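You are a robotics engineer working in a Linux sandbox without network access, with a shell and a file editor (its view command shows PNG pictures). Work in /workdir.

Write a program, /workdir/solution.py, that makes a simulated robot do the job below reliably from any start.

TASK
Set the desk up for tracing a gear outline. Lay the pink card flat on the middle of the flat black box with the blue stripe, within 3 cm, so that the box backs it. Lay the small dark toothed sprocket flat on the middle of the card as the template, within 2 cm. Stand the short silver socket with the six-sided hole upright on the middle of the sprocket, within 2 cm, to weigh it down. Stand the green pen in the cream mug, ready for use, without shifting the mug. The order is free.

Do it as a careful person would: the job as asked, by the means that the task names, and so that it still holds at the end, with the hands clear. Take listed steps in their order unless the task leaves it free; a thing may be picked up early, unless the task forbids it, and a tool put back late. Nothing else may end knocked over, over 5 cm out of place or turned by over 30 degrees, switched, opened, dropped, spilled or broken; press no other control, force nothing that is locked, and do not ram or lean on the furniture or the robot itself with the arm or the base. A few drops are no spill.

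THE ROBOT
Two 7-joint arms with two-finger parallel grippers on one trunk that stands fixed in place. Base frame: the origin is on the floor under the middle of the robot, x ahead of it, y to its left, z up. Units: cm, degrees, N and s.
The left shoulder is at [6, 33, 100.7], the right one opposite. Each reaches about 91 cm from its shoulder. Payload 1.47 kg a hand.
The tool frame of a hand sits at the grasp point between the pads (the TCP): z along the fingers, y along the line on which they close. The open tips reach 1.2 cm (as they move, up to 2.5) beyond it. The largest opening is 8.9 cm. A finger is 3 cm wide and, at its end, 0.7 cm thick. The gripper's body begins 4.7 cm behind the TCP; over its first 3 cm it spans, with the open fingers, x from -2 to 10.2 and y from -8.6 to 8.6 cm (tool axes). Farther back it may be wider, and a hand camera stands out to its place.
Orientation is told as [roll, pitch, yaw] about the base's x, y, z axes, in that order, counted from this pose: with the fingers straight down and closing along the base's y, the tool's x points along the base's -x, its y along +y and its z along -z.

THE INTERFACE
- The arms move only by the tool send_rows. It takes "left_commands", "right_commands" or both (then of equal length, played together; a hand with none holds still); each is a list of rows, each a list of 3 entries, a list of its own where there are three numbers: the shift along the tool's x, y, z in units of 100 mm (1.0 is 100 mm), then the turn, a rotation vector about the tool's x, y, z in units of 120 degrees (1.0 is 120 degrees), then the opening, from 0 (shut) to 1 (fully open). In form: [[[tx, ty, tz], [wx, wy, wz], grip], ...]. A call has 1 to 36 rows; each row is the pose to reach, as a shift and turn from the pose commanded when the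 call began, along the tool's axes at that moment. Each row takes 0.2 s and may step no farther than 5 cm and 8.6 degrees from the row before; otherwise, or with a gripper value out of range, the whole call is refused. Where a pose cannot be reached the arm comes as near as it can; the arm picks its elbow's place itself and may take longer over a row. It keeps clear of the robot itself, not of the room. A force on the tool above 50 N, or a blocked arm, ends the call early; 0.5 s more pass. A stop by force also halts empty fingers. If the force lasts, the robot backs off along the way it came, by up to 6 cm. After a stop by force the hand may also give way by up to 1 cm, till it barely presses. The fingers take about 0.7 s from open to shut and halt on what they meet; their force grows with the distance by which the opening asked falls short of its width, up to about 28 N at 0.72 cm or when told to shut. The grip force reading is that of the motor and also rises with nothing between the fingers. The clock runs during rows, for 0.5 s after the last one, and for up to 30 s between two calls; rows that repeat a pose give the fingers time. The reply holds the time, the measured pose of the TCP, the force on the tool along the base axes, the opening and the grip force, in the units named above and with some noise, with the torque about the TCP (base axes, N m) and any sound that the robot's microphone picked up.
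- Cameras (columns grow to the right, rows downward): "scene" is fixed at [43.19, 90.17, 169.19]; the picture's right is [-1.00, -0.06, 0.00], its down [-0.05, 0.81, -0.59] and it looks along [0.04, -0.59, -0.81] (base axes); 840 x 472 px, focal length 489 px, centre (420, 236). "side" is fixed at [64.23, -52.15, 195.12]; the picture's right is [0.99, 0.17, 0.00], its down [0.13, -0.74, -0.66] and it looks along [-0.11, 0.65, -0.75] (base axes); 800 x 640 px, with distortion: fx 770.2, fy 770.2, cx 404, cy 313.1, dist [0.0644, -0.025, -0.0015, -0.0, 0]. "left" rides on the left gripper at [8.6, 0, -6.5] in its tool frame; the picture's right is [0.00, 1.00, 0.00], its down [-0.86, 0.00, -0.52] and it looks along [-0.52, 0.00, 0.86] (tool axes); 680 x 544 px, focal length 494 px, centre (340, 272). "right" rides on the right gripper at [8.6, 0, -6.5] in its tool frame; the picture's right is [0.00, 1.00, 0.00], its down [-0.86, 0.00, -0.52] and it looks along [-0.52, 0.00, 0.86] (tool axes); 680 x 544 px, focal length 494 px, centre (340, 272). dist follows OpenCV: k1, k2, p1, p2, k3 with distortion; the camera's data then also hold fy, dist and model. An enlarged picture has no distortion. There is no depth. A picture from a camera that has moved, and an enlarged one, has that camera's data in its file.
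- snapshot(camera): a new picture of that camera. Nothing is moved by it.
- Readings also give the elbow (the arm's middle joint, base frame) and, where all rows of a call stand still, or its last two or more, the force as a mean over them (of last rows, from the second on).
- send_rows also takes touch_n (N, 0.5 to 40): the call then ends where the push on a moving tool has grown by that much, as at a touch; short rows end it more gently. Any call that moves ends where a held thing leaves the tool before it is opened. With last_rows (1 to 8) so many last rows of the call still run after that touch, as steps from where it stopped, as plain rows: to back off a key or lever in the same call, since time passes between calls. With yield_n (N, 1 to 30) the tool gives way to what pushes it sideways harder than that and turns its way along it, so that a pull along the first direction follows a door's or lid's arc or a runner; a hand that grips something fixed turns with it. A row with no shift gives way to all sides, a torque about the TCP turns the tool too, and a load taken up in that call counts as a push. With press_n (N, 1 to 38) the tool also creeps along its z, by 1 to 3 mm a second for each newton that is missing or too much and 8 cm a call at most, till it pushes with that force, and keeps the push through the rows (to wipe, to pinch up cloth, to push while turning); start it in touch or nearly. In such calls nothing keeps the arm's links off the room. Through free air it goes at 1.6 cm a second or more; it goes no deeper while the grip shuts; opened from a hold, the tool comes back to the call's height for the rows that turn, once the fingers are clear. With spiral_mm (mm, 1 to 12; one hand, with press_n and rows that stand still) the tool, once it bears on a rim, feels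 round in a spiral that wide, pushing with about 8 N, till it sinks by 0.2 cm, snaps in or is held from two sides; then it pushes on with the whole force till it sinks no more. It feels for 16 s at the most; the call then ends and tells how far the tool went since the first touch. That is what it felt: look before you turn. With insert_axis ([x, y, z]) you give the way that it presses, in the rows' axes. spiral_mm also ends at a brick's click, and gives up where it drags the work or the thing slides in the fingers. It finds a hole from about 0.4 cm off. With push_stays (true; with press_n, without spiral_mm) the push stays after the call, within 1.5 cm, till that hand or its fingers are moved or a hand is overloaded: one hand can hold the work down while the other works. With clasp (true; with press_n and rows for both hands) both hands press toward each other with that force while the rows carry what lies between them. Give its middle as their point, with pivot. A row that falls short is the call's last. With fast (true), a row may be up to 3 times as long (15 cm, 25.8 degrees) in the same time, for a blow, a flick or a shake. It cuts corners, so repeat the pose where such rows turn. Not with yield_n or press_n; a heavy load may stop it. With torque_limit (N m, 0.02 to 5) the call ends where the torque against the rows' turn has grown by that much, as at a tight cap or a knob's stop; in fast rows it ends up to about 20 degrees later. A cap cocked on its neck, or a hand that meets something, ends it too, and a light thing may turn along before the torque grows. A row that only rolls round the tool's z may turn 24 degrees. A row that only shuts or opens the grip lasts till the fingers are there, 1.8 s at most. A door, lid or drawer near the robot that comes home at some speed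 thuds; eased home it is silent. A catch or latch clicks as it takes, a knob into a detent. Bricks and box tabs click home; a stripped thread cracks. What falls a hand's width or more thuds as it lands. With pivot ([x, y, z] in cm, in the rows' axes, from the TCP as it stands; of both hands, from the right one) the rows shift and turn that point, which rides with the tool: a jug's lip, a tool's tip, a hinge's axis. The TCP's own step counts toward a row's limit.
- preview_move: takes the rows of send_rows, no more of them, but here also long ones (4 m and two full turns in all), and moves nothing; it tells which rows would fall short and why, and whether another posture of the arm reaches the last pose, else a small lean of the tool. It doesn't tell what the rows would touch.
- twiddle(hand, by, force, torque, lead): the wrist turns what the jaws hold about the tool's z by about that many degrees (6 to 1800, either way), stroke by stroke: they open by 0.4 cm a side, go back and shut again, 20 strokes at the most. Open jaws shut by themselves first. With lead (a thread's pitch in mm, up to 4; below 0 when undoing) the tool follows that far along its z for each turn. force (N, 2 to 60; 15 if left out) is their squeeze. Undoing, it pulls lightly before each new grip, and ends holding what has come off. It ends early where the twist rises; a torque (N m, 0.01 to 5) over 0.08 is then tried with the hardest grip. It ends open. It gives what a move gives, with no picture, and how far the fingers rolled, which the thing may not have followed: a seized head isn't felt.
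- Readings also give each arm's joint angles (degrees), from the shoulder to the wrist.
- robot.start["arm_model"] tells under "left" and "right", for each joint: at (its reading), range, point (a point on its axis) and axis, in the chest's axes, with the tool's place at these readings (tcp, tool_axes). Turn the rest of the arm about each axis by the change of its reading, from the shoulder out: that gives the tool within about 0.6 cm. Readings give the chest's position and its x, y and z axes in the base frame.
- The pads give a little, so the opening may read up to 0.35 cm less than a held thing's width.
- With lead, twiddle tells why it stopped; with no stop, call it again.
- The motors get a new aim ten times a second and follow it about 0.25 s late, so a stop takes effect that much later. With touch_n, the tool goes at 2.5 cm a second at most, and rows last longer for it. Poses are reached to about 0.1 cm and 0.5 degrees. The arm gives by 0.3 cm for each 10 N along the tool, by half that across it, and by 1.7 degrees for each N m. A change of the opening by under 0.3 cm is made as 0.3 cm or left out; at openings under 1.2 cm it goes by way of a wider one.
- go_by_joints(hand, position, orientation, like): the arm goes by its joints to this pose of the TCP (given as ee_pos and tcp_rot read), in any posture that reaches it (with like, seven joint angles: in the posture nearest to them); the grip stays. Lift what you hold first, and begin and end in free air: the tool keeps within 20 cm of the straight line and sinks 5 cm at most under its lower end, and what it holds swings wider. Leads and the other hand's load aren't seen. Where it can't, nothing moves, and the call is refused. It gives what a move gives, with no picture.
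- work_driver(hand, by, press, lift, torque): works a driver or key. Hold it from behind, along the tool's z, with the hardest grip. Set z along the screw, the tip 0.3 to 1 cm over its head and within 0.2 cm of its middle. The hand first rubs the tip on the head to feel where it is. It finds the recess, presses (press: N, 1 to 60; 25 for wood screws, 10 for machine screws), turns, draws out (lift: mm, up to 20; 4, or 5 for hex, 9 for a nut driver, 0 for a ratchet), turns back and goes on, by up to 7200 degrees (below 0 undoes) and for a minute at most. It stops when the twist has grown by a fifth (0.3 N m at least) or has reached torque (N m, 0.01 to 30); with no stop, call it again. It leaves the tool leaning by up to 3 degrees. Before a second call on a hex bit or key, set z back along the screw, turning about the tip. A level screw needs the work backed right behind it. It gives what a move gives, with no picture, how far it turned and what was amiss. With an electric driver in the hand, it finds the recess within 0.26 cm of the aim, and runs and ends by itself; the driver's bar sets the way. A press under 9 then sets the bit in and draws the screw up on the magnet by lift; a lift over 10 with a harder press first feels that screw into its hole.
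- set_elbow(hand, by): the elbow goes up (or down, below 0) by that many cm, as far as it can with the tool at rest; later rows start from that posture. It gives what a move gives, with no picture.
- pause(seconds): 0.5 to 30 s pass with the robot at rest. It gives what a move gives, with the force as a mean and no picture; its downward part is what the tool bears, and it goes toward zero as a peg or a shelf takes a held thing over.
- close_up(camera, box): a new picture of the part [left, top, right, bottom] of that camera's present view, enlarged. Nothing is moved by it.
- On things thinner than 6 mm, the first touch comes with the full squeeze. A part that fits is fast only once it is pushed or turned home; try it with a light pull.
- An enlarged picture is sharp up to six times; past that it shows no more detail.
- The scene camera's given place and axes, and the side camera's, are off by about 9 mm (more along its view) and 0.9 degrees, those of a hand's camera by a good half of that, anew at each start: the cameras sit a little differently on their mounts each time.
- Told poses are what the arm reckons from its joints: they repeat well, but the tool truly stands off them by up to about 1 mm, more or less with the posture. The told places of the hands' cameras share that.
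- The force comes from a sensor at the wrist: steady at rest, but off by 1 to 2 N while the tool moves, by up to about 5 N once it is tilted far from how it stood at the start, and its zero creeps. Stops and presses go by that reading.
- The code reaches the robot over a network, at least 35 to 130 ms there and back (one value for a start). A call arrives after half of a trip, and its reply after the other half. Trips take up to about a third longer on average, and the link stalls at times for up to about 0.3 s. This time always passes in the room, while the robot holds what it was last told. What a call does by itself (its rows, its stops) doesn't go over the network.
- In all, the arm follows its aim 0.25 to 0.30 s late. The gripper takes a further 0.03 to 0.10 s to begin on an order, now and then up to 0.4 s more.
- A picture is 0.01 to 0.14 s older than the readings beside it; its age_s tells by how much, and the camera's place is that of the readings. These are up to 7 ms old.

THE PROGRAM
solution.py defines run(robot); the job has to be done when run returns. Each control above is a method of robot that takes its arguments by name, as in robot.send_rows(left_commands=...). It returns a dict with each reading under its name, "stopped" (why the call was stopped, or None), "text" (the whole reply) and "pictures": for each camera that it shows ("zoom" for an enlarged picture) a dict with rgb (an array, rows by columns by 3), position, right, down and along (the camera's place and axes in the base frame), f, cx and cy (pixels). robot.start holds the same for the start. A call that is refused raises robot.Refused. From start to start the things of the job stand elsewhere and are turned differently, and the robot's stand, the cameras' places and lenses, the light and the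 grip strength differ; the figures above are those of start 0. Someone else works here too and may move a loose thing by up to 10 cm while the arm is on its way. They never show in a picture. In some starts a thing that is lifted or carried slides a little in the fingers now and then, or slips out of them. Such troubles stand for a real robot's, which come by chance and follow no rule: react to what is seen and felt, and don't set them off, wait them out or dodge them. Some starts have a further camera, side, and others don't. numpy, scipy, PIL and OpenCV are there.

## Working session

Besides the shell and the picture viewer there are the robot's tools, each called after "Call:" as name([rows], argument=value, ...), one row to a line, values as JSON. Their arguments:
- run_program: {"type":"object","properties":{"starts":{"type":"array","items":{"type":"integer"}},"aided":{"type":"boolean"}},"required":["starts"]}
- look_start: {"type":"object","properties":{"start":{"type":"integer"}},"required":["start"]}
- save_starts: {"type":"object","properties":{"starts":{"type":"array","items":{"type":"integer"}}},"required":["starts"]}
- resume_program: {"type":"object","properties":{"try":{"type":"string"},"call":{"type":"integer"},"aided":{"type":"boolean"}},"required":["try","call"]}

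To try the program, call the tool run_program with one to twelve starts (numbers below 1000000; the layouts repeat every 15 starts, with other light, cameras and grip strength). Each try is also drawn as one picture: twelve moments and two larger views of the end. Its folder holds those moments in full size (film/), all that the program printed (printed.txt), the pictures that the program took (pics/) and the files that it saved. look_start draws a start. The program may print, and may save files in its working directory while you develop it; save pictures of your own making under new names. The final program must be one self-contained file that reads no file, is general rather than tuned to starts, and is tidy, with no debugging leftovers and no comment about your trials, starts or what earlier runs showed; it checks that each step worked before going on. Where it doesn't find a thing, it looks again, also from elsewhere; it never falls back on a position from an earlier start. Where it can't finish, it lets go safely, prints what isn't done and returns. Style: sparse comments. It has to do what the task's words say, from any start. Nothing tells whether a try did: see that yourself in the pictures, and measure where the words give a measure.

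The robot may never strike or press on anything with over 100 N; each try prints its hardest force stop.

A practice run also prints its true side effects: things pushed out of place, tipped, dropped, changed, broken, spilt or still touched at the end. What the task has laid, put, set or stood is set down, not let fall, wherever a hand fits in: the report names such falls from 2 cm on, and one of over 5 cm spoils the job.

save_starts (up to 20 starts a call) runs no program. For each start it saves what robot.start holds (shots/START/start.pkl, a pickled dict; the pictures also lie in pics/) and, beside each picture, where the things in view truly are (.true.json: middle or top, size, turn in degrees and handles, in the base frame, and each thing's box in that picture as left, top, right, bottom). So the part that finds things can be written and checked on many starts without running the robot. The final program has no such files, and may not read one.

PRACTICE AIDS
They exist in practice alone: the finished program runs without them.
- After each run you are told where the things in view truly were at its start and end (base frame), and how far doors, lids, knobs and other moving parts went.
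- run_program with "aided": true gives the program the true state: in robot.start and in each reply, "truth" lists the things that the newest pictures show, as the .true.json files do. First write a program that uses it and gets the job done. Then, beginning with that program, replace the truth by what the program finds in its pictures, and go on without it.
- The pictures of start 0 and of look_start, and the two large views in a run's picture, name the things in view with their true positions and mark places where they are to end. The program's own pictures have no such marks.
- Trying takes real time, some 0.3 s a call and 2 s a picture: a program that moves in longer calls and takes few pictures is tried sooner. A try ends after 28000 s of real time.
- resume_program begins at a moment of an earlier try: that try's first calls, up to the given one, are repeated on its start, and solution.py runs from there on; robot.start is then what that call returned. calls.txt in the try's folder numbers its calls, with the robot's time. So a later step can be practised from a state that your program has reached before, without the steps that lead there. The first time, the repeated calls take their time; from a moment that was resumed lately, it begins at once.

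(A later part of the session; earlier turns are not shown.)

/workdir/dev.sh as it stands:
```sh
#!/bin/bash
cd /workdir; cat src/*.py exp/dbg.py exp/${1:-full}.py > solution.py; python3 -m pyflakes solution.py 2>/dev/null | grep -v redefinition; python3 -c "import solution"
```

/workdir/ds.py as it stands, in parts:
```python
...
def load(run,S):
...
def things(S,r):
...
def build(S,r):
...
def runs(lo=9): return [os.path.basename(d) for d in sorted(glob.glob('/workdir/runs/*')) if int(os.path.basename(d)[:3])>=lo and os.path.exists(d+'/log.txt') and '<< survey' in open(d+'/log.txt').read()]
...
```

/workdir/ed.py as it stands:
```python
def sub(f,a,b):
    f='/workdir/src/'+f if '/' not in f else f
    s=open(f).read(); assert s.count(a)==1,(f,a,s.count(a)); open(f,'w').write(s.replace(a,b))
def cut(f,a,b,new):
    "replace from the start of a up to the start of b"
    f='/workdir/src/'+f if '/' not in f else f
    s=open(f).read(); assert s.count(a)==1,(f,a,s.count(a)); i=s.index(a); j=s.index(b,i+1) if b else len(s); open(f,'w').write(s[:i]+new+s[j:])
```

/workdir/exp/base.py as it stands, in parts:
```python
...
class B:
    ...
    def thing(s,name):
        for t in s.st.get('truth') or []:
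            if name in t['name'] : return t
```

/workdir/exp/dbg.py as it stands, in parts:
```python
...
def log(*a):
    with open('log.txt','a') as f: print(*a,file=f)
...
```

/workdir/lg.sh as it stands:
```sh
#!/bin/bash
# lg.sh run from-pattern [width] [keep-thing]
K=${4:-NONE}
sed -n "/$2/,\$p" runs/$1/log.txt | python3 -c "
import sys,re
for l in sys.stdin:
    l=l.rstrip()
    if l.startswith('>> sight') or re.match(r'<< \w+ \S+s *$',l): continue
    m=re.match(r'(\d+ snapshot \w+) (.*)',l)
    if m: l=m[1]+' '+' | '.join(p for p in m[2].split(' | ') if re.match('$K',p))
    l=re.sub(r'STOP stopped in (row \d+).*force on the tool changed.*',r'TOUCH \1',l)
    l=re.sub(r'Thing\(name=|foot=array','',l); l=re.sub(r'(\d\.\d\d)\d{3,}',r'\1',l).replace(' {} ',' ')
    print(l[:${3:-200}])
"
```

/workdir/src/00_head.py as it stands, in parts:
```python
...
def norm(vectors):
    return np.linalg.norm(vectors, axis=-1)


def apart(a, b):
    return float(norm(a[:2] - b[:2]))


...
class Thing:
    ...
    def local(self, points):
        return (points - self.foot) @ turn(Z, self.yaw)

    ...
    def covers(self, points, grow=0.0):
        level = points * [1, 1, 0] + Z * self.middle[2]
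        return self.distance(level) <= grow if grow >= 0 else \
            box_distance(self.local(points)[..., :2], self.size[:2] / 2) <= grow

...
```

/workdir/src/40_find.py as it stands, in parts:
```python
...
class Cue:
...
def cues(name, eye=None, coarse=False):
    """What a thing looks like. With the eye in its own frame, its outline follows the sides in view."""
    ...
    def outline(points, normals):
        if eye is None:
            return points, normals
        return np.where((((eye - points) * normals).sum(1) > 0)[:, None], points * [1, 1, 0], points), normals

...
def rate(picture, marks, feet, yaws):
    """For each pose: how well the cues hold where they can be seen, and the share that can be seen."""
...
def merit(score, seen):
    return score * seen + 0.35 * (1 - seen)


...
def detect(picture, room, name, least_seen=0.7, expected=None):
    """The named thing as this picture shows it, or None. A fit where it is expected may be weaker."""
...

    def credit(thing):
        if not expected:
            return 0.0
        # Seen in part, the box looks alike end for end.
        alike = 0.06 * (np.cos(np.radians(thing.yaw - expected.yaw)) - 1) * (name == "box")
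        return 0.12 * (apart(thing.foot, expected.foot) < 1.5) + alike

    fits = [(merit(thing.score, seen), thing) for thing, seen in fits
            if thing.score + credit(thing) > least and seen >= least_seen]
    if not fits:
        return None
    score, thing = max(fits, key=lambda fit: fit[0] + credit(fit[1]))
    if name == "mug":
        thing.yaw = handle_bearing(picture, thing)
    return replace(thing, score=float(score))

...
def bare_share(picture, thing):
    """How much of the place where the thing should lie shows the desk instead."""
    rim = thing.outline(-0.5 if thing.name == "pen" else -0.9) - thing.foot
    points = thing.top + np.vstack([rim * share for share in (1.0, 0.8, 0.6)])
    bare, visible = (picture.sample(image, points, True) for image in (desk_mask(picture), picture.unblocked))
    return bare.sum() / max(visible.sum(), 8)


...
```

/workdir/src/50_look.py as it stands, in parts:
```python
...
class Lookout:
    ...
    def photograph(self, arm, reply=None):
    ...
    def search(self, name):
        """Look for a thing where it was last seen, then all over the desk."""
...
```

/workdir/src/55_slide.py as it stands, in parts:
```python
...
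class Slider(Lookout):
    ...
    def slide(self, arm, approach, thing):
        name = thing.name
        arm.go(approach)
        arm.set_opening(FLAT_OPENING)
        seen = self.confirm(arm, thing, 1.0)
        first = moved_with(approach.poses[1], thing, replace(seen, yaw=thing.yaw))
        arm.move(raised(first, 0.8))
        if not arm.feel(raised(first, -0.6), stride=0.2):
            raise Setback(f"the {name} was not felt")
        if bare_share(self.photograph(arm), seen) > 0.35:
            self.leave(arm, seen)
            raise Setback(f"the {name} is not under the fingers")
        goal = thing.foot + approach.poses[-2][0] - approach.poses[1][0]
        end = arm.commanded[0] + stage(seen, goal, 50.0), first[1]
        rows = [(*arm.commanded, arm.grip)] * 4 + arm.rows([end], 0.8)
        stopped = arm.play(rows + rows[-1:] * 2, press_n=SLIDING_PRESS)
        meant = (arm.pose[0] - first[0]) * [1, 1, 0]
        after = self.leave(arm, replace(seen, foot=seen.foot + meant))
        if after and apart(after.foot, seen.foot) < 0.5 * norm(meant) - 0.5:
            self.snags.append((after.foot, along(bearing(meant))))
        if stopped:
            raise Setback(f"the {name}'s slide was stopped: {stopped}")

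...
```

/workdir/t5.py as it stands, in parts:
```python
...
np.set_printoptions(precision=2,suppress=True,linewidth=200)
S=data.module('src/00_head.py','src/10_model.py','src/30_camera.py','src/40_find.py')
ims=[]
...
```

```bash
cd /workdir && python3 - <<'EOF'
from ed import *
sub('40_find.py','thing.outline(-0.5 if thing.name == "pen" else -0.9)','thing.outline(-0.9)')
sub('55_slide.py','''        if bare_share(self.photograph(arm), seen) > 0.35:
''','''        if name != "pen" and bare_share(self.photograph(arm), seen) > 0.17:
''')
EOF
export OMP_NUM_THREADS=1; python3 ev2.py 29 box card > o1.txt 2>&1 & python3 ev2.py 29 sprocket socket pen mug > o2.txt 2>&1; wait; cat o1.txt o2.txt
```

```text
== box 175 true; median 0.90 err p50/p95/max [0.15 0.27 0.4 ]
  T 0.65 seen 0.75 err 0.08 030_start5:102  d25 s45
  T 0.65 seen 0.75 err 0.08 030_start5:104  d25 s45
  T 0.66 seen 0.90 err 0.29 030_start8:221 ASK d32 s12
  T 0.67 seen 0.74 err 0.20 030_start8:211  d26 s10
  T 0.68 seen 0.93 err 0.30 030_start8:219 ASK d32 s13
  T 0.68 seen 0.89 err 0.20 030_start8:575 ASK d32 s12
  T 0.68 seen 0.90 err 0.21 030_start8:319 ASK d32 s12
  T 0.68 seen 0.90 err 0.25 030_start8:420 ASK d32 s12
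  F 0.92 seen 0.61 030_start13:113 [76.74 12.49 81.94] d30
  F 0.87 seen 0.58 029_start2:77 [73.87 -2.76 81.96] d30
  F 0.87 seen 0.51 030_start3:177 [59.49 -8.14 81.93] d30
  F 0.87 seen 0.58 029_start2:77 [73.87 -2.76 81.96] d30
  F 0.87 seen 0.59 030_start5:175 [53.87  3.75 81.97] d31
  F 0.87 seen 0.58 029_start4:218 [61.33 -4.1  81.94] d29
  F 0.86 seen 0.57 029_start1:84 [ 55.97 -12.74  81.96] d26
  F 0.86 seen 0.57 029_start1:84 [ 55.99 -12.75  81.96] d26
== card 265 true; median 0.95 err p50/p95/max [0.12 0.31 0.36]
  T 0.71 seen 1.00 err 0.26 030_start12:186  d26 s44
  T 0.74 seen 1.00 err 0.22 029_start1:166  d15 s40
  T 0.75 seen 1.00 err 0.11 030_start6:236 ASK d36 s1
  T 0.79 seen 0.96 err 0.14 030_start8:85 ASK d21 s28
  T 0.80 seen 1.00 err 0.31 029_start14:169  d25 s44
  T 0.80 seen 1.00 err 0.31 029_start14:167  d25 s44
  T 0.81 seen 1.00 err 0.14 030_start13:14  d57 s11
  T 0.81 seen 1.00 err 0.20 030_start12:188  d26 s44
  F 0.83 seen 0.50 030_start10:28 [31.4  24.81 81.96] d27
  F 0.77 seen 0.54 030_start3:29 [ 37.31 -20.53  81.93] d36
  F 0.77 seen 0.54 030_start8:15 [39.54 25.73 82.09] d61
  F 0.77 seen 0.54 030_start8:15 [39.54 25.71 82.09] d61
  F 0.75 seen 0.50 030_start11:31 [ 40.07 -10.96  81.97] d31
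  F 0.75 seen 0.50 030_start8:19 [39.43 25.83 82.09] d55
  F 0.75 seen 0.50 030_start3:6 [ 37.31 -20.48  81.93] d60
  F 0.75 seen 0.50 030_start3:6 [ 36.95 -15.29  81.93] d60
== sprocket 247 true; median 0.99 err p50/p95/max [0.18 0.35 0.43]
  T 0.67 seen 1.00 err 0.23 030_start3:211  d26 s27
  T 0.73 seen 1.00 err 0.06 030_start11:123 ASK d21 s28
  T 0.73 seen 1.00 err 0.25 029_start1:162 ASK d19 s26
  T 0.73 seen 1.00 err 0.02 029_start1:154 ASK d34 s4
  T 0.74 seen 1.00 err 0.11 030_start6:181  d25 s20
  T 0.74 seen 1.00 err 0.25 029_start7:173 ASK d21 s25
  T 0.75 seen 1.00 err 0.23 030_start5:133 ASK d21 s26
  T 0.75 seen 1.00 err 0.33 029_start1:164 ASK d19 s26
  F 0.70 seen 0.54 029_start4:218 [62.85  1.59 85.94] d30
  F 0.69 seen 0.85 029_start7:125 [ 63.71 -13.15  85.94] d23
  F 0.68 seen 0.85 029_start7:123 [ 63.77 -13.18  85.94] d23
  F 0.67 seen 0.56 030_start5:66 [44.52 11.8  85.97] d18
  F 0.66 seen 0.51 029_start14:57 [35.98  6.91 82.85] d8
  F 0.65 seen 0.51 030_start11:33 [ 44.26 -27.01  81.97] d16
  F 0.65 seen 0.56 030_start9:152 [78.44 -8.64 85.94] d21
  F 0.65 seen 0.56 030_start9:134 [78.48 -8.61 85.94] d21
== socket 119 true; median 1.00 err p50/p95/max [0.18 0.37 1.11]
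  T 0.00 seen 1.00 err 9.00 029_start4:249 ASK d21 s14
  T 0.00 seen 1.00 err 9.00 029_start4:251 ASK d21 s14
  T 0.00 seen 1.00 err 9.00 029_start7:219 ASK d22 s14
  T 0.44 seen 1.00 err 1.11 030_start12:218 ASK d23 s14
  T 0.46 seen 1.00 err 1.03 030_start12:220 ASK d23 s14
  T 0.70 seen 1.00 err 0.25 029_start14:179 ASK d18 s46
  T 0.75 seen 1.00 err 0.27 030_start6:17  d61 s30
  T 0.75 seen 1.00 err 0.36 029_start1:191 ASK d19 s48
  F 0.78 seen 0.52 030_start11:13 [47.64 36.29 81.97] d56
  F 0.75 seen 0.81 029_start7:13 [47.28 31.59 81.94] d54
  F 0.74 seen 0.50 029_start7:173 [ 29.3  -46.27  81.94] d24
  F 0.73 seen 0.56 030_start8:351 [ 52.65 -48.53  82.09] d41
  F 0.73 seen 0.56 030_start8:250 [ 52.65 -48.54  82.09] d41
  F 0.73 seen 0.56 030_start10:50 [73.75  7.03 85.96] d39
  F 0.73 seen 0.56 030_start8:607 [ 52.6  -48.51  82.09] d41
  F 0.73 seen 0.59 029_start14:181 [51.37 43.65 81.85] d40
== pen 91 true; median 0.99 err p50/p95/max [0.18 0.43 0.53]
  T 0.29 seen 1.00 err 0.37 030_start6:149  d39 s57
  T 0.29 seen 1.00 err 0.44 030_start6:147  d39 s57
  T 0.45 seen 1.00 err 0.41 030_start6:91  d37 s55
  T 0.46 seen 1.00 err 0.46 030_start6:93  d37 s56
  T 0.92 seen 1.00 err 0.10 030_start13:27 ASK d23 s36
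  T 0.92 seen 1.00 err 0.24 030_start6:17  d57 s14
  T 0.93 seen 0.56 err 0.25 030_start6:34 ASK d12 s45
  T 0.93 seen 0.60 err 0.23 030_start6:32 ASK d12 s45
  F 1.00 seen 0.83 030_start13:33 [42.99 -4.93 81.94] d18
  F 1.00 seen 0.83 030_start13:31 [42.95 -4.88 81.94] d18
  F 1.00 seen 0.88 029_start0:29 [42.25 -8.15 81.92] d17
  F 0.99 seen 1.00 030_start13:39 [43.11 -4.65 81.94] d19
  F 0.98 seen 0.50 029_start0:14 [36.57 -4.6  81.92] d62
  F 0.97 seen 1.00 030_start8:49 [49.35 -1.55 82.09] d36
  F 0.96 seen 0.58 029_start0:5 [36.67 -4.5  81.92] d60
  F 0.93 seen 1.00 030_start8:56 [49.46 -1.6  82.09] d19
== mug 77 true; median 0.94 err p50/p95/max [0.21 0.45 0.55]
  T 0.71 seen 0.96 err 0.12 029_start0:58 ASK d25 s20
  T 0.78 seen 0.94 err 0.20 030_start10:47 ASK d27 s21
  T 0.80 seen 0.94 err 0.11 029_start0:51 ASK d25 s20
  T 0.83 seen 1.00 err 0.17 029_start0:18  d40 s18
  T 0.85 seen 0.94 err 0.20 030_start10:40 ASK d27 s21
  T 0.86 seen 0.94 err 0.15 030_start13:56 ASK d26 s20
  T 0.87 seen 0.94 err 0.22 030_start12:54 ASK d27 s22
  T 0.89 seen 1.00 err 0.14 029_start0:185 ASK d29 s1
  F 0.59 seen 0.71 030_start8:347 [65.52 64.43 82.09] d40
  F 0.59 seen 0.68 030_start8:553 [65.52 64.39 82.09] d40
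  F 0.58 seen 0.71 030_start8:502 [65.51 64.45 82.09] d40
  F 0.58 seen 0.68 030_start8:246 [65.53 64.38 82.09] d40
  F 0.58 seen 0.71 030_start8:398 [65.52 64.43 82.09] d40
  F 0.58 seen 0.68 030_start8:296 [65.51 64.4  82.09] d40
  F 0.56 seen 0.68 030_start8:448 [65.53 64.39 82.09] d40
  F 0.56 seen 0.71 030_start8:603 [65.47 64.38 82.09] d40
```

```bash
cd /workdir && export OMP_NUM_THREADS=1 && cat > t21.py <<'EOF'
import sys,ds,numpy as np
S=ds.src(); np.set_printoptions(precision=2,suppress=True)
for name in sys.argv[2:]:
  n=0
  for run in ds.runs(int(sys.argv[1])):
    for r in ds.load(run,S):
        if not r['truth']: continue
        p,room,T,held=ds.build(S,r); t=T.get(name)
        if not t or t.tilt>10 or name not in r['asked']: continue
        room.things.pop(name); n+=1
        seen=S.rate(p,S.cues(name,t.local(p.eye)),t.foot[None],np.array([t.yaw]))[1][0]
        for exp in (t,None):
            d=S.detect(p,room,name,0.4 if exp else 0.6,exp)
            if d and S.apart(d.foot,t.foot)>0.7 or not d and seen>0.7: print(name,run,r['n'],'exp' if exp else 'new','seen %.2f'%seen,d and (d.foot-t.foot,round(d.score,2)),flush=True)
  print(name,n)
EOF
python3 t21.py 21 box card mug > o1.txt 2>&1 & python3 t21.py 21 sprocket socket pen > o2.txt 2>&1; wait; cat o1.txt o2.txt
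```

```text
box 030_start8 217 new seen 0.95 None
box 030_start8 219 new seen 0.93 None
box 030_start8 221 new seen 0.90 None
box 030_start8 266 new seen 0.91 None
box 030_start8 268 new seen 0.90 None
box 030_start8 317 new seen 0.92 None
box 030_start8 319 new seen 0.90 None
box 030_start8 368 new seen 0.91 None
box 030_start8 370 new seen 0.89 None
box 030_start8 418 new seen 0.91 None
box 030_start8 420 new seen 0.90 None
box 030_start8 473 new seen 0.91 None
box 030_start8 475 new seen 0.89 None
box 030_start8 523 new seen 0.91 None
box 030_start8 525 new seen 0.89 None
box 030_start8 573 new seen 0.91 None
box 030_start8 575 new seen 0.89 None
box 160
card 021_start9 82 new seen 1.00 None
card 021_start9 84 new seen 1.00 None
card 022_start14 150 exp seen 0.92 (array([-1.48, -0.01,  0.  ]), 0.72)
card 022_start14 150 new seen 0.92 (array([-1.48, -0.01,  0.  ]), 0.72)
card 022_start14 152 exp seen 0.92 (array([-1.49,  0.09,  0.  ]), 0.72)
card 022_start14 152 new seen 0.92 (array([-1.49,  0.09,  0.  ]), 0.72)
card 022_start14 154 exp seen 1.00 (array([-1.22,  0.09,  0.  ]), 0.66)
card 022_start14 154 new seen 1.00 None
card 030_start6 236 new seen 1.00 None
card 238
mug 69
sprocket 021_start7 280 new seen 1.00 None
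sprocket 021_start7 282 new seen 1.00 None
sprocket 029_start1 152 new seen 1.00 None
sprocket 029_start1 154 new seen 1.00 None
sprocket 029_start1 162 new seen 1.00 None
sprocket 029_start1 164 new seen 1.00 None
sprocket 029_start7 173 new seen 1.00 None
sprocket 030_start11 123 new seen 1.00 None
sprocket 030_start5 133 new seen 1.00 None
sprocket 347
socket 029_start1 191 new seen 1.00 None
socket 029_start14 179 new seen 1.00 None
socket 029_start4 249 exp seen 1.00 None
socket 029_start4 249 new seen 1.00 None
socket 029_start4 251 exp seen 1.00 None
socket 029_start4 251 new seen 1.00 None
socket 029_start7 219 exp seen 1.00 None
socket 029_start7 219 new seen 1.00 None
socket 030_start12 218 exp seen 1.00 None
socket 030_start12 218 new seen 1.00 None
socket 030_start12 220 exp seen 1.00 None
socket 030_start12 220 new seen 1.00 None
socket 95
pen 030_start6 42 exp seen 0.46 (array([0.23, 1.16, 0.  ]), 0.63)
pen 030_start6 44 exp seen 0.46 (array([ 0.26, -3.99,  0.  ]), 0.65)
pen 030_start6 189 new seen 0.46 (array([ 0.3 , -3.73,  0.  ]), 0.63)
pen 030_start9 30 exp seen 0.46 (array([-1.5 , -0.56,  0.  ]), 0.83)
pen 030_start9 30 new seen 0.46 (array([-1.5 , -0.56,  0.  ]), 0.83)
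pen 62
```

```bash
cd /workdir && python3 - <<'EOF'
from ed import *
cut('40_find.py','    def credit(thing):','    fits = [(merit(thing.score, seen), thing)','''    def credit(thing):
        # Teeth that reach over the card's edge hardly show against the box.
        backed_by_card = name == "sprocket" and "card" in room.things and room.things["card"].covers(thing.foot, -1.0)
        if not expected:
            return 0.1 * backed_by_card
        # Seen in part, the box looks alike end for end.
        alike = 0.06 * (np.cos(np.radians(thing.yaw - expected.yaw)) - 1) * (name == "box")
        return 0.12 * (apart(thing.foot, expected.foot) < 1.5) + 0.1 * backed_by_card + alike

''')
EOF
./dev.sh
```

```text
(no output)
```

Call:
run_program(starts=[6,8,9,10,13,19], aided=true)

```text
start 6: the program ran to its end; ended at 344 s after 215 calls; force stops 0; side effects: none; picture: runs/031_start6/film.png
truly, at the start (base frame, cm): index card middle [29.5, 8.1, 82.1], turned -86.0 degrees; drive belt box middle [64.0, 7.1, 84.0], turned -100.0 degrees; thirteen-tooth sprocket middle [44.4, -37.9, 82.3], turned -117.0 degrees; socket middle [64.6, 42.2, 83.8], turned 127.0 degrees; pen middle [45.1, 7.4, 82.5], turned 94.0 degrees; mug middle [51.8, 43.3, 86.7], turned -149.0 degrees; ring binder middle [65.0, 55.0, 97.9], turned -90.0 degrees
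truly, at the end (base frame, cm): index card middle [64.0, 6.9, 86.1], turned -12.0 degrees; drive belt box middle [64.0, 7.1, 84.0], turned -100.0 degrees; thirteen-tooth sprocket middle [63.9, 7.0, 86.5], turned -48.0 degrees; socket middle [63.9, 7.0, 88.6], turned 66.0 degrees; pen middle [53.2, 46.5, 89.4], turned -94.0 degrees; mug middle [51.8, 43.3, 86.7], turned -149.0 degrees
truly, parts that move: radio volume knob turns from 0 (shut) to 270 (open) degrees: 0 at the start, 0 to 0 on the way, 0 at the end; key cabinet door turns from 0 (shut) to 105 (open) degrees: 0 at the start, 0 to 0 on the way, 0 at the end; heater fan turns from 0 (shut) to 360 (open) degrees: 0 at the start, 0 to 0 on the way, 0 at the end; desk chest top drawer slides from 0 (shut) to 416 (open) mm: 0 at the start, 0 to 0 on the way, 0 at the end; desk chest second drawer slides from 0 (shut) to 416 (open) mm: 0 at the start, 0 to 0 on the way, 0 at the end; radio tuning knob turns from 0 (shut) to 270 (open) degrees: 0 at the start, 0 to 0 on the way, 0 at the end; gasket chest top drawer slides from 0 (shut) to 384 (open) mm: 0 at the start, 0 to 0 on the way, 0 at the end; gasket chest second drawer slides from 0 (shut) to 384 (open) mm: 0 at the start, 0 to 0 on the way, 0 at the end
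The desk is set up.

start 8: the program ran to its end; ended at 301 s after 181 calls; force stops 0; side effects: none; picture: runs/031_start8/film.png
truly, at the start (base frame, cm): index card middle [41.8, 28.6, 82.1], turned -86.0 degrees; drive belt box middle [77.4, 18.6, 84.0], turned -91.0 degrees; thirteen-tooth sprocket middle [49.9, -13.9, 82.3], turned -51.0 degrees; socket middle [78.5, 50.7, 83.8], turned -91.0 degrees; pen middle [49.7, -1.7, 82.5], turned 16.0 degrees; mug middle [59.7, 51.2, 86.7], turned -49.0 degrees
truly, at the end (base frame, cm): index card middle [77.4, 19.3, 86.1], turned -179.0 degrees; drive belt box middle [77.4, 18.6, 84.0], turned -91.0 degrees; thirteen-tooth sprocket middle [76.9, 18.9, 86.5], turned -6.0 degrees; socket middle [77.1, 18.8, 88.6], turned -120.0 degrees; pen middle [58.6, 54.8, 89.4], turned -99.0 degrees; mug middle [59.7, 51.2, 86.7], turned -49.0 degrees
truly, parts that move: key cabinet door turns from 0 (shut) to 105 (open) degrees: 0 at the start, 0 to 0 on the way, 0 at the end; radio volume knob turns from 0 (shut) to 270 (open) degrees: 0 at the start, 0 to 0 on the way, 0 at the end
The desk is set up.

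start 9: the program ran to its end; ended at 415 s after 208 calls; force stops 0; side effects: none; picture: runs/031_start9/film.png
truly, at the start (base frame, cm): index card middle [33.9, 32.2, 82.1], turned -86.0 degrees; drive belt box middle [69.1, 2.2, 84.0], turned 60.0 degrees; thirteen-tooth sprocket middle [82.6, -18.5, 82.3], turned -48.0 degrees; socket middle [76.2, 36.3, 83.8], turned -26.0 degrees; pen middle [42.6, -3.4, 82.5], turned 50.0 degrees; mug middle [59.2, 33.1, 86.7], turned -97.0 degrees
truly, at the end (base frame, cm): index card middle [70.1, 1.5, 86.1], turned -37.0 degrees; drive belt box middle [69.1, 2.2, 84.0], turned 60.0 degrees; thirteen-tooth sprocket middle [69.6, 1.2, 86.5], turned -14.0 degrees; socket middle [69.8, 1.4, 88.6], turned -51.0 degrees; pen middle [60.5, 36.8, 89.4], turned -123.0 degrees; mug middle [59.2, 33.1, 86.7], turned -97.0 degrees
truly, parts that move: key cabinet door turns from 0 (shut) to 105 (open) degrees: 0 at the start, 0 to 0 on the way, 0 at the end; heater fan turns from 0 (shut) to 360 (open) degrees: 0 at the start, 0 to 0 on the way, 0 at the end; radio volume knob turns from 0 (shut) to 270 (open) degrees: 0 at the start, 0 to 0 on the way, 0 at the end; radio tuning knob turns from 0 (shut) to 270 (open) degrees: 0 at the start, 0 to 0 on the way, 0 at the end
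The desk is set up.

start 10: the program ran to its end; ended at 382 s after 235 calls; force stops 0; side effects: none; picture: runs/031_start10/film.png
truly, at the start (base frame, cm): index card middle [33.8, 27.7, 82.1], turned -86.0 degrees; drive belt box middle [71.1, 14.9, 84.0], turned -132.0 degrees; thirteen-tooth sprocket middle [80.0, -14.9, 82.3], turned -32.0 degrees; socket middle [73.0, 46.1, 83.8], turned 112.0 degrees; pen middle [43.5, 15.8, 82.5], turned -113.0 degrees; mug middle [37.6, 47.5, 86.7], turned -4.0 degrees
truly, at the end (base frame, cm): index card middle [70.5, 14.5, 86.1], turned -41.0 degrees; drive belt box middle [71.1, 14.9, 84.0], turned -132.0 degrees; thirteen-tooth sprocket middle [70.6, 14.1, 86.5], turned 21.0 degrees; socket middle [70.7, 13.9, 88.6], turned 67.0 degrees; pen middle [34.4, 49.4, 89.4], turned -57.0 degrees; mug middle [37.6, 47.5, 86.7], turned -4.0 degrees
truly, parts that move: radio volume knob turns from 0 (shut) to 270 (open) degrees: 0 at the start, 0 to 0 on the way, 0 at the end; radio tuning knob turns from 0 (shut) to 270 (open) degrees: 0 at the start, 0 to 0 on the way, 0 at the end; key cabinet door turns from 0 (shut) to 105 (open) degrees: 0 at the start, 0 to 0 on the way, 0 at the end; desk chest top drawer slides from 0 (shut) to 416 (open) mm: 0 at the start, 0 to 0 on the way, 0 at the end; desk chest second drawer slides from 0 (shut) to 416 (open) mm: 0 at the start, 0 to 0 on the way, 0 at the end
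Setback: the card is not under the fingers
Setback: the right arm fell short
The desk is set up.

start 13: the program ran to its end; ended at 352 s after 211 calls; force stops 0; side effects: none; picture: runs/031_start13/film.png
truly, at the start (base frame, cm): index card middle [61.0, 23.1, 82.1], turned -86.0 degrees; drive belt box middle [77.7, 8.4, 84.0], turned -166.0 degrees; thirteen-tooth sprocket middle [79.6, -14.4, 82.3], turned 40.0 degrees; socket middle [63.8, 45.2, 83.8], turned -166.0 degrees; pen middle [40.3, 2.4, 82.5], turned 174.0 degrees; mug middle [44.6, 49.0, 86.7], turned 90.0 degrees; ring binder middle [70.0, 60.0, 97.9], turned -90.0 degrees
truly, at the end (base frame, cm): index card middle [77.3, 8.1, 86.1], turned -75.0 degrees; drive belt box middle [77.7, 8.4, 84.0], turned -166.0 degrees; thirteen-tooth sprocket middle [76.7, 7.6, 86.5], turned 74.0 degrees; socket middle [76.7, 7.6, 88.6], turned 133.0 degrees; pen middle [44.0, 49.4, 89.4], turned -74.0 degrees; mug middle [44.6, 49.0, 86.7], turned 90.0 degrees
truly, parts that move: radio volume knob turns from 0 (shut) to 270 (open) degrees: 0 at the start, 0 to 0 on the way, 0 at the end; key cabinet door turns from 0 (shut) to 105 (open) degrees: 0 at the start, 0 to 0 on the way, 0 at the end; desk chest top drawer slides from 0 (shut) to 416 (open) mm: 0 at the start, 0 to 0 on the way, 0 at the end; desk chest second drawer slides from 0 (shut) to 416 (open) mm: 0 at the start, 0 to 0 on the way, 0 at the end
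The desk is set up.

start 19: the program ran to its end; ended at 376 s after 257 calls; force stops 0; side effects: none; picture: runs/031_start19/film.png
truly, at the start (base frame, cm): index card middle [66.4, 37.5, 82.1], turned -86.0 degrees; drive belt box middle [62.9, -7.9, 84.0], turned -159.0 degrees; thirteen-tooth sprocket middle [41.9, -15.8, 82.3], turned -56.0 degrees; socket middle [66.7, 23.3, 83.8], turned 70.0 degrees; pen middle [43.1, 9.7, 82.5], turned 52.0 degrees; mug middle [36.7, 42.4, 86.7], turned -134.0 degrees
truly, at the end (base frame, cm): index card middle [62.8, -7.7, 86.1], turned -66.0 degrees; drive belt box middle [62.9, -7.9, 84.0], turned -159.0 degrees; thirteen-tooth sprocket middle [62.9, -8.3, 86.5], turned -136.0 degrees; socket middle [62.9, -8.2, 88.6], turned 71.0 degrees; pen middle [39.2, 41.8, 89.5], turned 124.0 degrees; mug middle [36.7, 42.4, 86.7], turned -134.0 degrees
truly, parts that move: radio volume knob turns from 0 (shut) to 270 (open) degrees: 0 at the start, 0 to 0 on the way, 0 at the end; radio tuning knob turns from 0 (shut) to 270 (open) degrees: 0 at the start, 0 to 0 on the way, 0 at the end; key cabinet door turns from 0 (shut) to 105 (open) degrees: 0 at the start, 0 to 0 on the way, 0 at the end
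Setback: the pen slipped
Setback: the pen is no longer where it was
The desk is set up.
```

```bash
cd /workdir && ./lg.sh 031_start10 '>> survey' 230 'card|sprocket' | grep -n -B14 -A14 'fell short' | head -60
```

```text
237-<< plan_pinch 0.4s None
238->> slide 'sprocket', ([ 80.01, -14.89,  81.96]), yaw=-4.03, score=1.0)
239-136 t241.7 go_by right 0 [72.31, -5.87, 96.24] [-26.0, 22.2, 175.7] F [0.6, 0.6, -0.1] op 8.89 0.1 q [12, 30, 9, 89, 20, 33, 3]
240-137 t243.0 go_by right 0 [76.11, -17.09, 94.15] [0.1, 29.9, -153.8] F [0.4, -0.2, -0.3] op 8.89 0.1 q [8, 32, 4, 89, 10, 31, -22]
241-138 preview ok
242-139 t244.2 send_ right 1 [76.13, -17.21, 94.17] [0.2, 29.9, -153.9] F [0.6, 0.1, 0.2] op 3.56 0.0 q [8, 32, 4, 89, 10, 31, -22]
243-140 snapshot right card [70.5, 14.5, 86.1] y-41.0 t0 | sprocket [80.0, -14.9, 82.3] y-32.0 t0
244-<< sight 0.1s 'sprocket', ([ 80.02, -14.94,  81.96]), yaw=-4.61, score=1.0)
245-141 t245.9 send_ right 4 [80.61, -15.02, 86.24] [0.1, 29.8, -153.9] F [0.8, 0.2, -0.4] op 3.56 0.1 q [10, 48, 4, 75, 9, 28, -21]
246-142 t247.9 send_ right 7 {'touch_n': 2.5} [80.64, -15.02, 85.45] [0.1, 29.9, -153.9] F [0.5, 0.0, 0.9] op 3.56 0.4 q [10, 49, 4, 75, 9, 27, -21] TOUCH row 7
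247-143 snapshot right card [70.5, 14.5, 86.1] y-41.0 t0 | sprocket [80.0, -14.9, 82.3] y-32.0 t0
248-144 t253.1 send_ right 23 {'press_n': 7.0} [69.08, -14.39, 85.42] [0.4, 31.5, -154.1] F [1.6, 0.4, 18.2] op 3.67 2.2 q [10, 29, 7, 111, 12, 9, -21]
249-145 t254.1 send_ right 2 [68.89, -14.43, 85.42] [0.2, 30.8, -154.2] F [4.0, 0.6, 7.4] op 3.61 0.5 q [10, 28, 7, 111, 11, 10, -21]
250-146 t255.5 send_ right 4 [64.55, -16.56, 93.29] [0.1, 30.8, -154.2] F [-0.1, -0.1, -0.2] op 3.56 0.1 q [8, 12, 8, 120, 12, 18, -22]
251:!! slide the right arm fell short
252:!! lay the right arm fell short
253:!! advance the right arm fell short
254->> recover
255->> advance sprocket
256->> lay sprocket card
257->> plan_pinch 'sprocket', ([ 30.8 , -14.29,  81.96]), yaw=-4.61, score=1.0) 'card', ([70.4 , 14.47, 85.96]), yaw=139.0, score=0.90)
258-<< plan_pinch 2.2s ('left', 'cost 11.8 z[ 0.98 -0.17 -0.  ] q[61, 52, 44, 124, -107, 120, 69]')
259->> shift 'sprocket', ([ 68.48, -14.29,  81.96]), yaw=-4.61, score=1.0)
260-147 t259.6 go_by right 0 [68.11, -13.99, 93.34] [-1.8, 16.3, -147.6] F [0.9, -0.2, 0.1] op 3.56 0.1 q [12, 26, 3, 93, 7, 46, -21]
261-148 t260.9 go_by right 0 [68.47, -14.29, 93.89] [-0.2, 0.0, -143.1] F [0.2, 0.2, 0.2] op 3.56 0.1 q [16, 39, 1, 66, -1, 75, -20]
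262-149 preview ok
263-150 t262.2 send_ right 1 [68.48, -14.3, 93.9] [-0.2, 0.0, -143.1] F [0.3, 0.3, 0.4] op 8.89 0.0 q [16, 39, 1, 66, -1, 75, -20]
264-151 t263.0 send_ right 1 [68.48, -14.3, 93.91] [-0.2, 0.0, -143.1] F [0.4, 0.4, 0.5] op 8.89 0.1 q [16, 39, 1, 66, -1, 75, -20]
265-152 snapshot right card [70.5, 14.5, 86.1] y-41.0 t0 | sprocket [67.7, -14.5, 82.3] y-32.0 t0
266-<< sight 0.1s 'sprocket', ([ 67.54, -14.68,  81.96]), yaw=-3.46, score=1.0)
267-153 pause {'seconds': 0.6}
```

```bash
cd /workdir && grep -h 'STOP' runs/029_*/log.txt runs/03[01]_*/log.txt | grep -v touch_n | cut -c1-330; echo; grep -h 'REFUSED\|preview .*short' runs/029_*/log.txt runs/03[01]_*/log.txt | cut -c1-250 | head -20; python3 - <<'EOF'
import glob,re,json,numpy as np
big=[]
for f in sorted(glob.glob('/workdir/runs/029_*/log.txt')+glob.glob('/workdir/runs/03[01]_*/log.txt')):
    for l in open(f):
        m=re.search(r' F (\[.*?\])',l)
        if m:
            F=np.linalg.norm(json.loads(m[1]))
            if F>9: big.append((round(F,1),f.split('/')[-2],l[:170].strip()))
for b in sorted(big,reverse=True)[:12]: print(*b)
EOF
python3 t15.py '03[01]*' | tail -40
```

```text
99 t172.8 send_ right 27 {} [37.19, -17.45, 85.01] [0.0, 0.4, -171.8] F [-2.2, 1.3, 8.5] op 3.84 3.0 q [32, -12, -5, 152, -2, 40, 20] STOP stopped in row 25 (right hand): the held thing left the tool; the commanded pose is now the measured one 
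41 t69.3 send_ right 3 {} [56.28, -38.03, 91.55] [-0.1, 0.0, 91.5] F [-0.2, 0.0, 0.0] op 0.0 22.7 q [-15, 10, 10, 114, -2, 56, 84] STOP stopped in row 3 (right hand): the held thing left the tool; the commanded pose is now the measured one 
38 t66.9 send_ left 3 {} [45.11, -3.16, 86.12] [0.1, -0.1, 15.1] F [-0.3, 0.1, -0.1] op 0.0 22.7 q [20, 21, 25, 111, -11, 51, -114] STOP stopped in row 1 (left hand): the held thing left the tool; the commanded pose is now the measured one 
182 t312.4 send_ left 3 {} [77.7, 50.37, 92.45] [0.0, 10.0, -164.9] F [-0.3, 0.2, -0.5] op 0.0 17.0 q [-14, 55, 1, 45, -1, 71, 2] STOP stopped in row 3 (left hand): the held thing left the tool; the commanded pose is now the measured one 
38 t62.0 go_by left 0 {} [45.24, 30.78, 98.09] [7.5, 19.2, 80.3] F [-0.3, 1.5, 0.2] op 0.0 22.6 q [-8, -6, 2, 120, 17, 79, -112] STOP stopped (left hand): the held thing left the tool; the commanded pose is now the measured one like [-14, -5, 5, 119, 17, 82, -113] [45.  32.2 98.7]

109 go_by_joints REFUSED it found no way there; nothing moved [ 39.  26.  -8.  96.  -9.  19. 108.]
18.3 031_start10 144 t253.1 send_ right 23 {'press_n': 7.0} [69.08, -14.39, 85.42] [0.4, 31.5, -154.1] F [1.6, 0.4, 18.2] op 3.67 2.2 q [10, 29, 7, 111, 12, 9, -21]
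15.3 031_start13 118 t213.4 send_ right 23 {'press_n': 7.0} [69.05, -13.98, 85.4] [1.0, 31.8, -150.8] F [6.0, 0.4, 14.1] op 3.68 1.3 q [24, 29, -6, 109, 35, 12, -42]
12.1 031_start9 110 t242.8 send_ right 23 {'press_n': 7.0} [71.28, -17.82, 85.43] [1.4, 30.7, -127.3] F [2.7, 3.3, 11.3] op 3.64 0.4 q [4, 33, 6, 99, 35, 29, -72]
11.6 029_start4 78 t160.5 send_ left 23 {'press_n': 7.0} [65.75, 34.26, 84.9] [-0.2, 16.0, -177.6] F [3.7, 1.4, 10.9] op 3.64 1.8 q [0, 23, -2, 113, 0, 28, 2]
9.9 029_start14 92 t153.5 send_ left 2 {} [21.88, 6.15, 82.04] [-90.3, 0.1, 130.2] F [1.8, -6.6, 7.1] op 0.25 24.8 q [84, 42, 12, 119, -50, 109, 81]
9.7 029_start14 91 t152.5 send_ left 1 {} [21.88, 6.15, 82.04] [-90.3, 0.1, 130.2] F [1.8, -6.4, 7.0] op 0.25 24.0 q [84, 42, 12, 119, -50, 109, 81]
9.5 030_start6 58 t82.6 send_ left 11 {'press_n': 7.0} [27.76, 8.12, 84.62] [0.1, 0.4, -175.9] F [2.9, 1.1, 9.0] op 3.64 0.2 q [8, -21, 43, 154, 20, 42, 38]
9.5 029_start2 113 t190.8 send_ right 14 {'press_n': 7.0} [31.72, -12.7, 85.04] [0.0, 0.2, -171.9] F [3.2, -1.6, 8.8] op 3.6 0.9 q [35, -17, 4, 155, 2, 41, 29]
9.3 029_start7 96 t159.4 send_ right 10 {'press_n': 7.0} [32.62, -12.42, 84.64] [0.0, 0.3, -176.8] F [3.1, -1.9, 8.6] op 3.65 1.2 q [27, -14, 12, 154, 4, 40, 32]
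030_start10 pen@40 [-0.  -0.1  0. ] | card@88 [-0.1  0.  -0. ]
030_start11 pen@44 [ 0.1  0.1 -0.1] | card@80 [-0.  -0.1 -0.1] | sprocket@138 [-0.  -0.1  0. ] | socket@167 [ 0.1 -0.  -0. ]
030_start12 pen@47 [ 0.  -0.  -0.1] | card@105 [-0. -0. -0.] | sprocket@179 [-0.  -0.3  0.1] | socket@212 [ 0.  -0.5 -0. ]
030_start13 pen@49 [-0.  -0.4  0. ] | card@113 [ 0.1 -0.  -0. ]
030_start3 pen@41 [ 0.   0.2 -0.1] | card@99 [ 0. -0.  0.] | sprocket@177 [-0.  -0.1 -0. ] | socket@205 [-0.   0.1 -0. ]
030_start5 pen@43 [ 0.1 -0.1 -0.2] | card@95 [ 0.1 -0.2  0. ] | sprocket@148 [ 0.  0. -0.] | socket@175 [-0.  -0.4 -0. ]
030_start6 card@84 [-0.1 -0.1  0.1] | sprocket@140 [-0.1 -0.  -0.1] | socket@175 [-0.  -0.1  0. ] | pen@224 [0.1 0.1 0. ]
030_start8 pen@67 [ 0.1 -0.   0.1] | card@103 [ 0.4 -0.3  0. ] | sprocket@159 [-0.  -0.2  0.1] | socket@205 [-0.  -0.3  0.1]
030_start9 pen@51 [-0.   0.2 -0. ] | card@102 [ 0.5 -0.1  1.1]
031_start10 pen@40 [-0.  0.  0.] | card@126 [-0.  -0.1  0. ] | sprocket@194 [ 0.2 -0.   0.1] | socket@221 [-0.   0.5 -0.2]
031_start13 pen@39 [-0.  -0.  -0.1] | card@101 [-0.   0.1 -0. ] | sprocket@169 [-0.1 -0.1  0.1] | socket@195 [0.1 0.1 0. ]
031_start19 pen@82 [ 0.  -0.2 -0.1] | card@159 [ 0.1 -0.1  0.7] | sprocket@215 [ 0.3 -0.   0.9] | socket@240 [ 0.   0.  -0.1]
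031_start6 pen@54 [ 0.1  0.2 -0. ] | card@95 [-0. -0.  0.] | sprocket@168 [-0.1 -0.1 -0.1] | socket@201 [-0.1 -0.2 -0.1]
031_start8 pen@42 [ 0.  -0.1  0. ] | card@86 [ 0.  -0.2  0.1] | sprocket@140 [ 0.  -0.3  0.1] | socket@167 [0.  0.1 0.5]
031_start9 pen@40 [-0.1  0.1 -0. ] | card@92 [ 1.2 -0.   0.7] | sprocket@165 [-0.1 -0.1 -0.1] | socket@194 [ 0.  -0.  -0.1]
```

```bash
cd /workdir && cp -r src src_bak5 && cat > rs.py <<'EOF'
"""rs.py glob : setbacks and end errors from the logs"""
import glob,sys,re,json,numpy as np
for d in sorted(glob.glob('/workdir/runs/'+sys.argv[1])):
    T={}; 
    for l in open(d+'/log.txt'):
        m=re.match(r'\d+ snapshot \w+ (.*)',l)
        if m:
            for p in m[1].split(' | '):
                q=re.match(r'(\w+) (\[.*\]) y(\S+) t(\S+)',p)
                if q: T[q[1]]=np.array(json.loads(q[2]))
    e=[np.linalg.norm((T[a]-T[b])[:2]) for a,b in(('card','box'),('sprocket','card'),('socket','sprocket'))]
    L=open(d+'/log.txt').read()
    print(d.split('/')[-1],np.round(e,1),'searches',re.findall(r'>> search (\w+)',L),'nudges',L.count('>> nudge'),'aside',L.count('>> set_aside'),'slides',L.count('>> slide'),'shifts',L.count('>> shift'))
EOF
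python3 rs.py '03[01]*'; ./dev.sh
```

```text
030_start10 [ 0.6 30.8 61.4] searches ['card', 'sprocket', 'sprocket', 'sprocket', 'sprocket', 'sprocket', 'sprocket', 'sprocket'] nudges 0 aside 0 slides 9 shifts 0
030_start11 [0.1 0.5 0.1] searches [] nudges 0 aside 0 slides 2 shifts 1
030_start12 [0.4 0.4 0.1] searches ['socket'] nudges 0 aside 0 slides 4 shifts 1
030_start13 [ 0.5 22.7 61.7] searches ['sprocket', 'sprocket', 'sprocket', 'sprocket', 'sprocket', 'sprocket', 'sprocket'] nudges 0 aside 0 slides 11 shifts 0
030_start3 [0.2 0.5 0.3] searches [] nudges 0 aside 0 slides 5 shifts 1
030_start5 [0.5 0.7 0.1] searches [] nudges 0 aside 0 slides 3 shifts 1
030_start6 [0.4 1.4 0.4] searches [] nudges 0 aside 5 slides 7 shifts 1
030_start8 [0.7 0.4 0.2] searches ['pen', 'socket', 'box', 'box', 'box', 'box', 'box', 'box', 'box', 'box'] nudges 0 aside 0 slides 2 shifts 1
030_start9 [ 0.8 25.1 55.2] searches ['sprocket', 'sprocket', 'sprocket', 'sprocket', 'sprocket', 'sprocket', 'sprocket'] nudges 0 aside 0 slides 10 shifts 0
031_start10 [0.7 0.4 0.2] searches ['card'] nudges 0 aside 0 slides 6 shifts 1
031_start13 [0.5 0.8 0. ] searches [] nudges 0 aside 0 slides 5 shifts 1
031_start19 [0.2 0.6 0.1] searches ['pen', 'pen', 'socket'] nudges 0 aside 0 slides 5 shifts 1
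031_start6 [0.2 0.1 0. ] searches [] nudges 0 aside 1 slides 3 shifts 2
031_start8 [0.7 0.6 0.2] searches [] nudges 0 aside 0 slides 3 shifts 1
031_start9 [1.2 0.6 0.3] searches [] nudges 0 aside 0 slides 4 shifts 1
```

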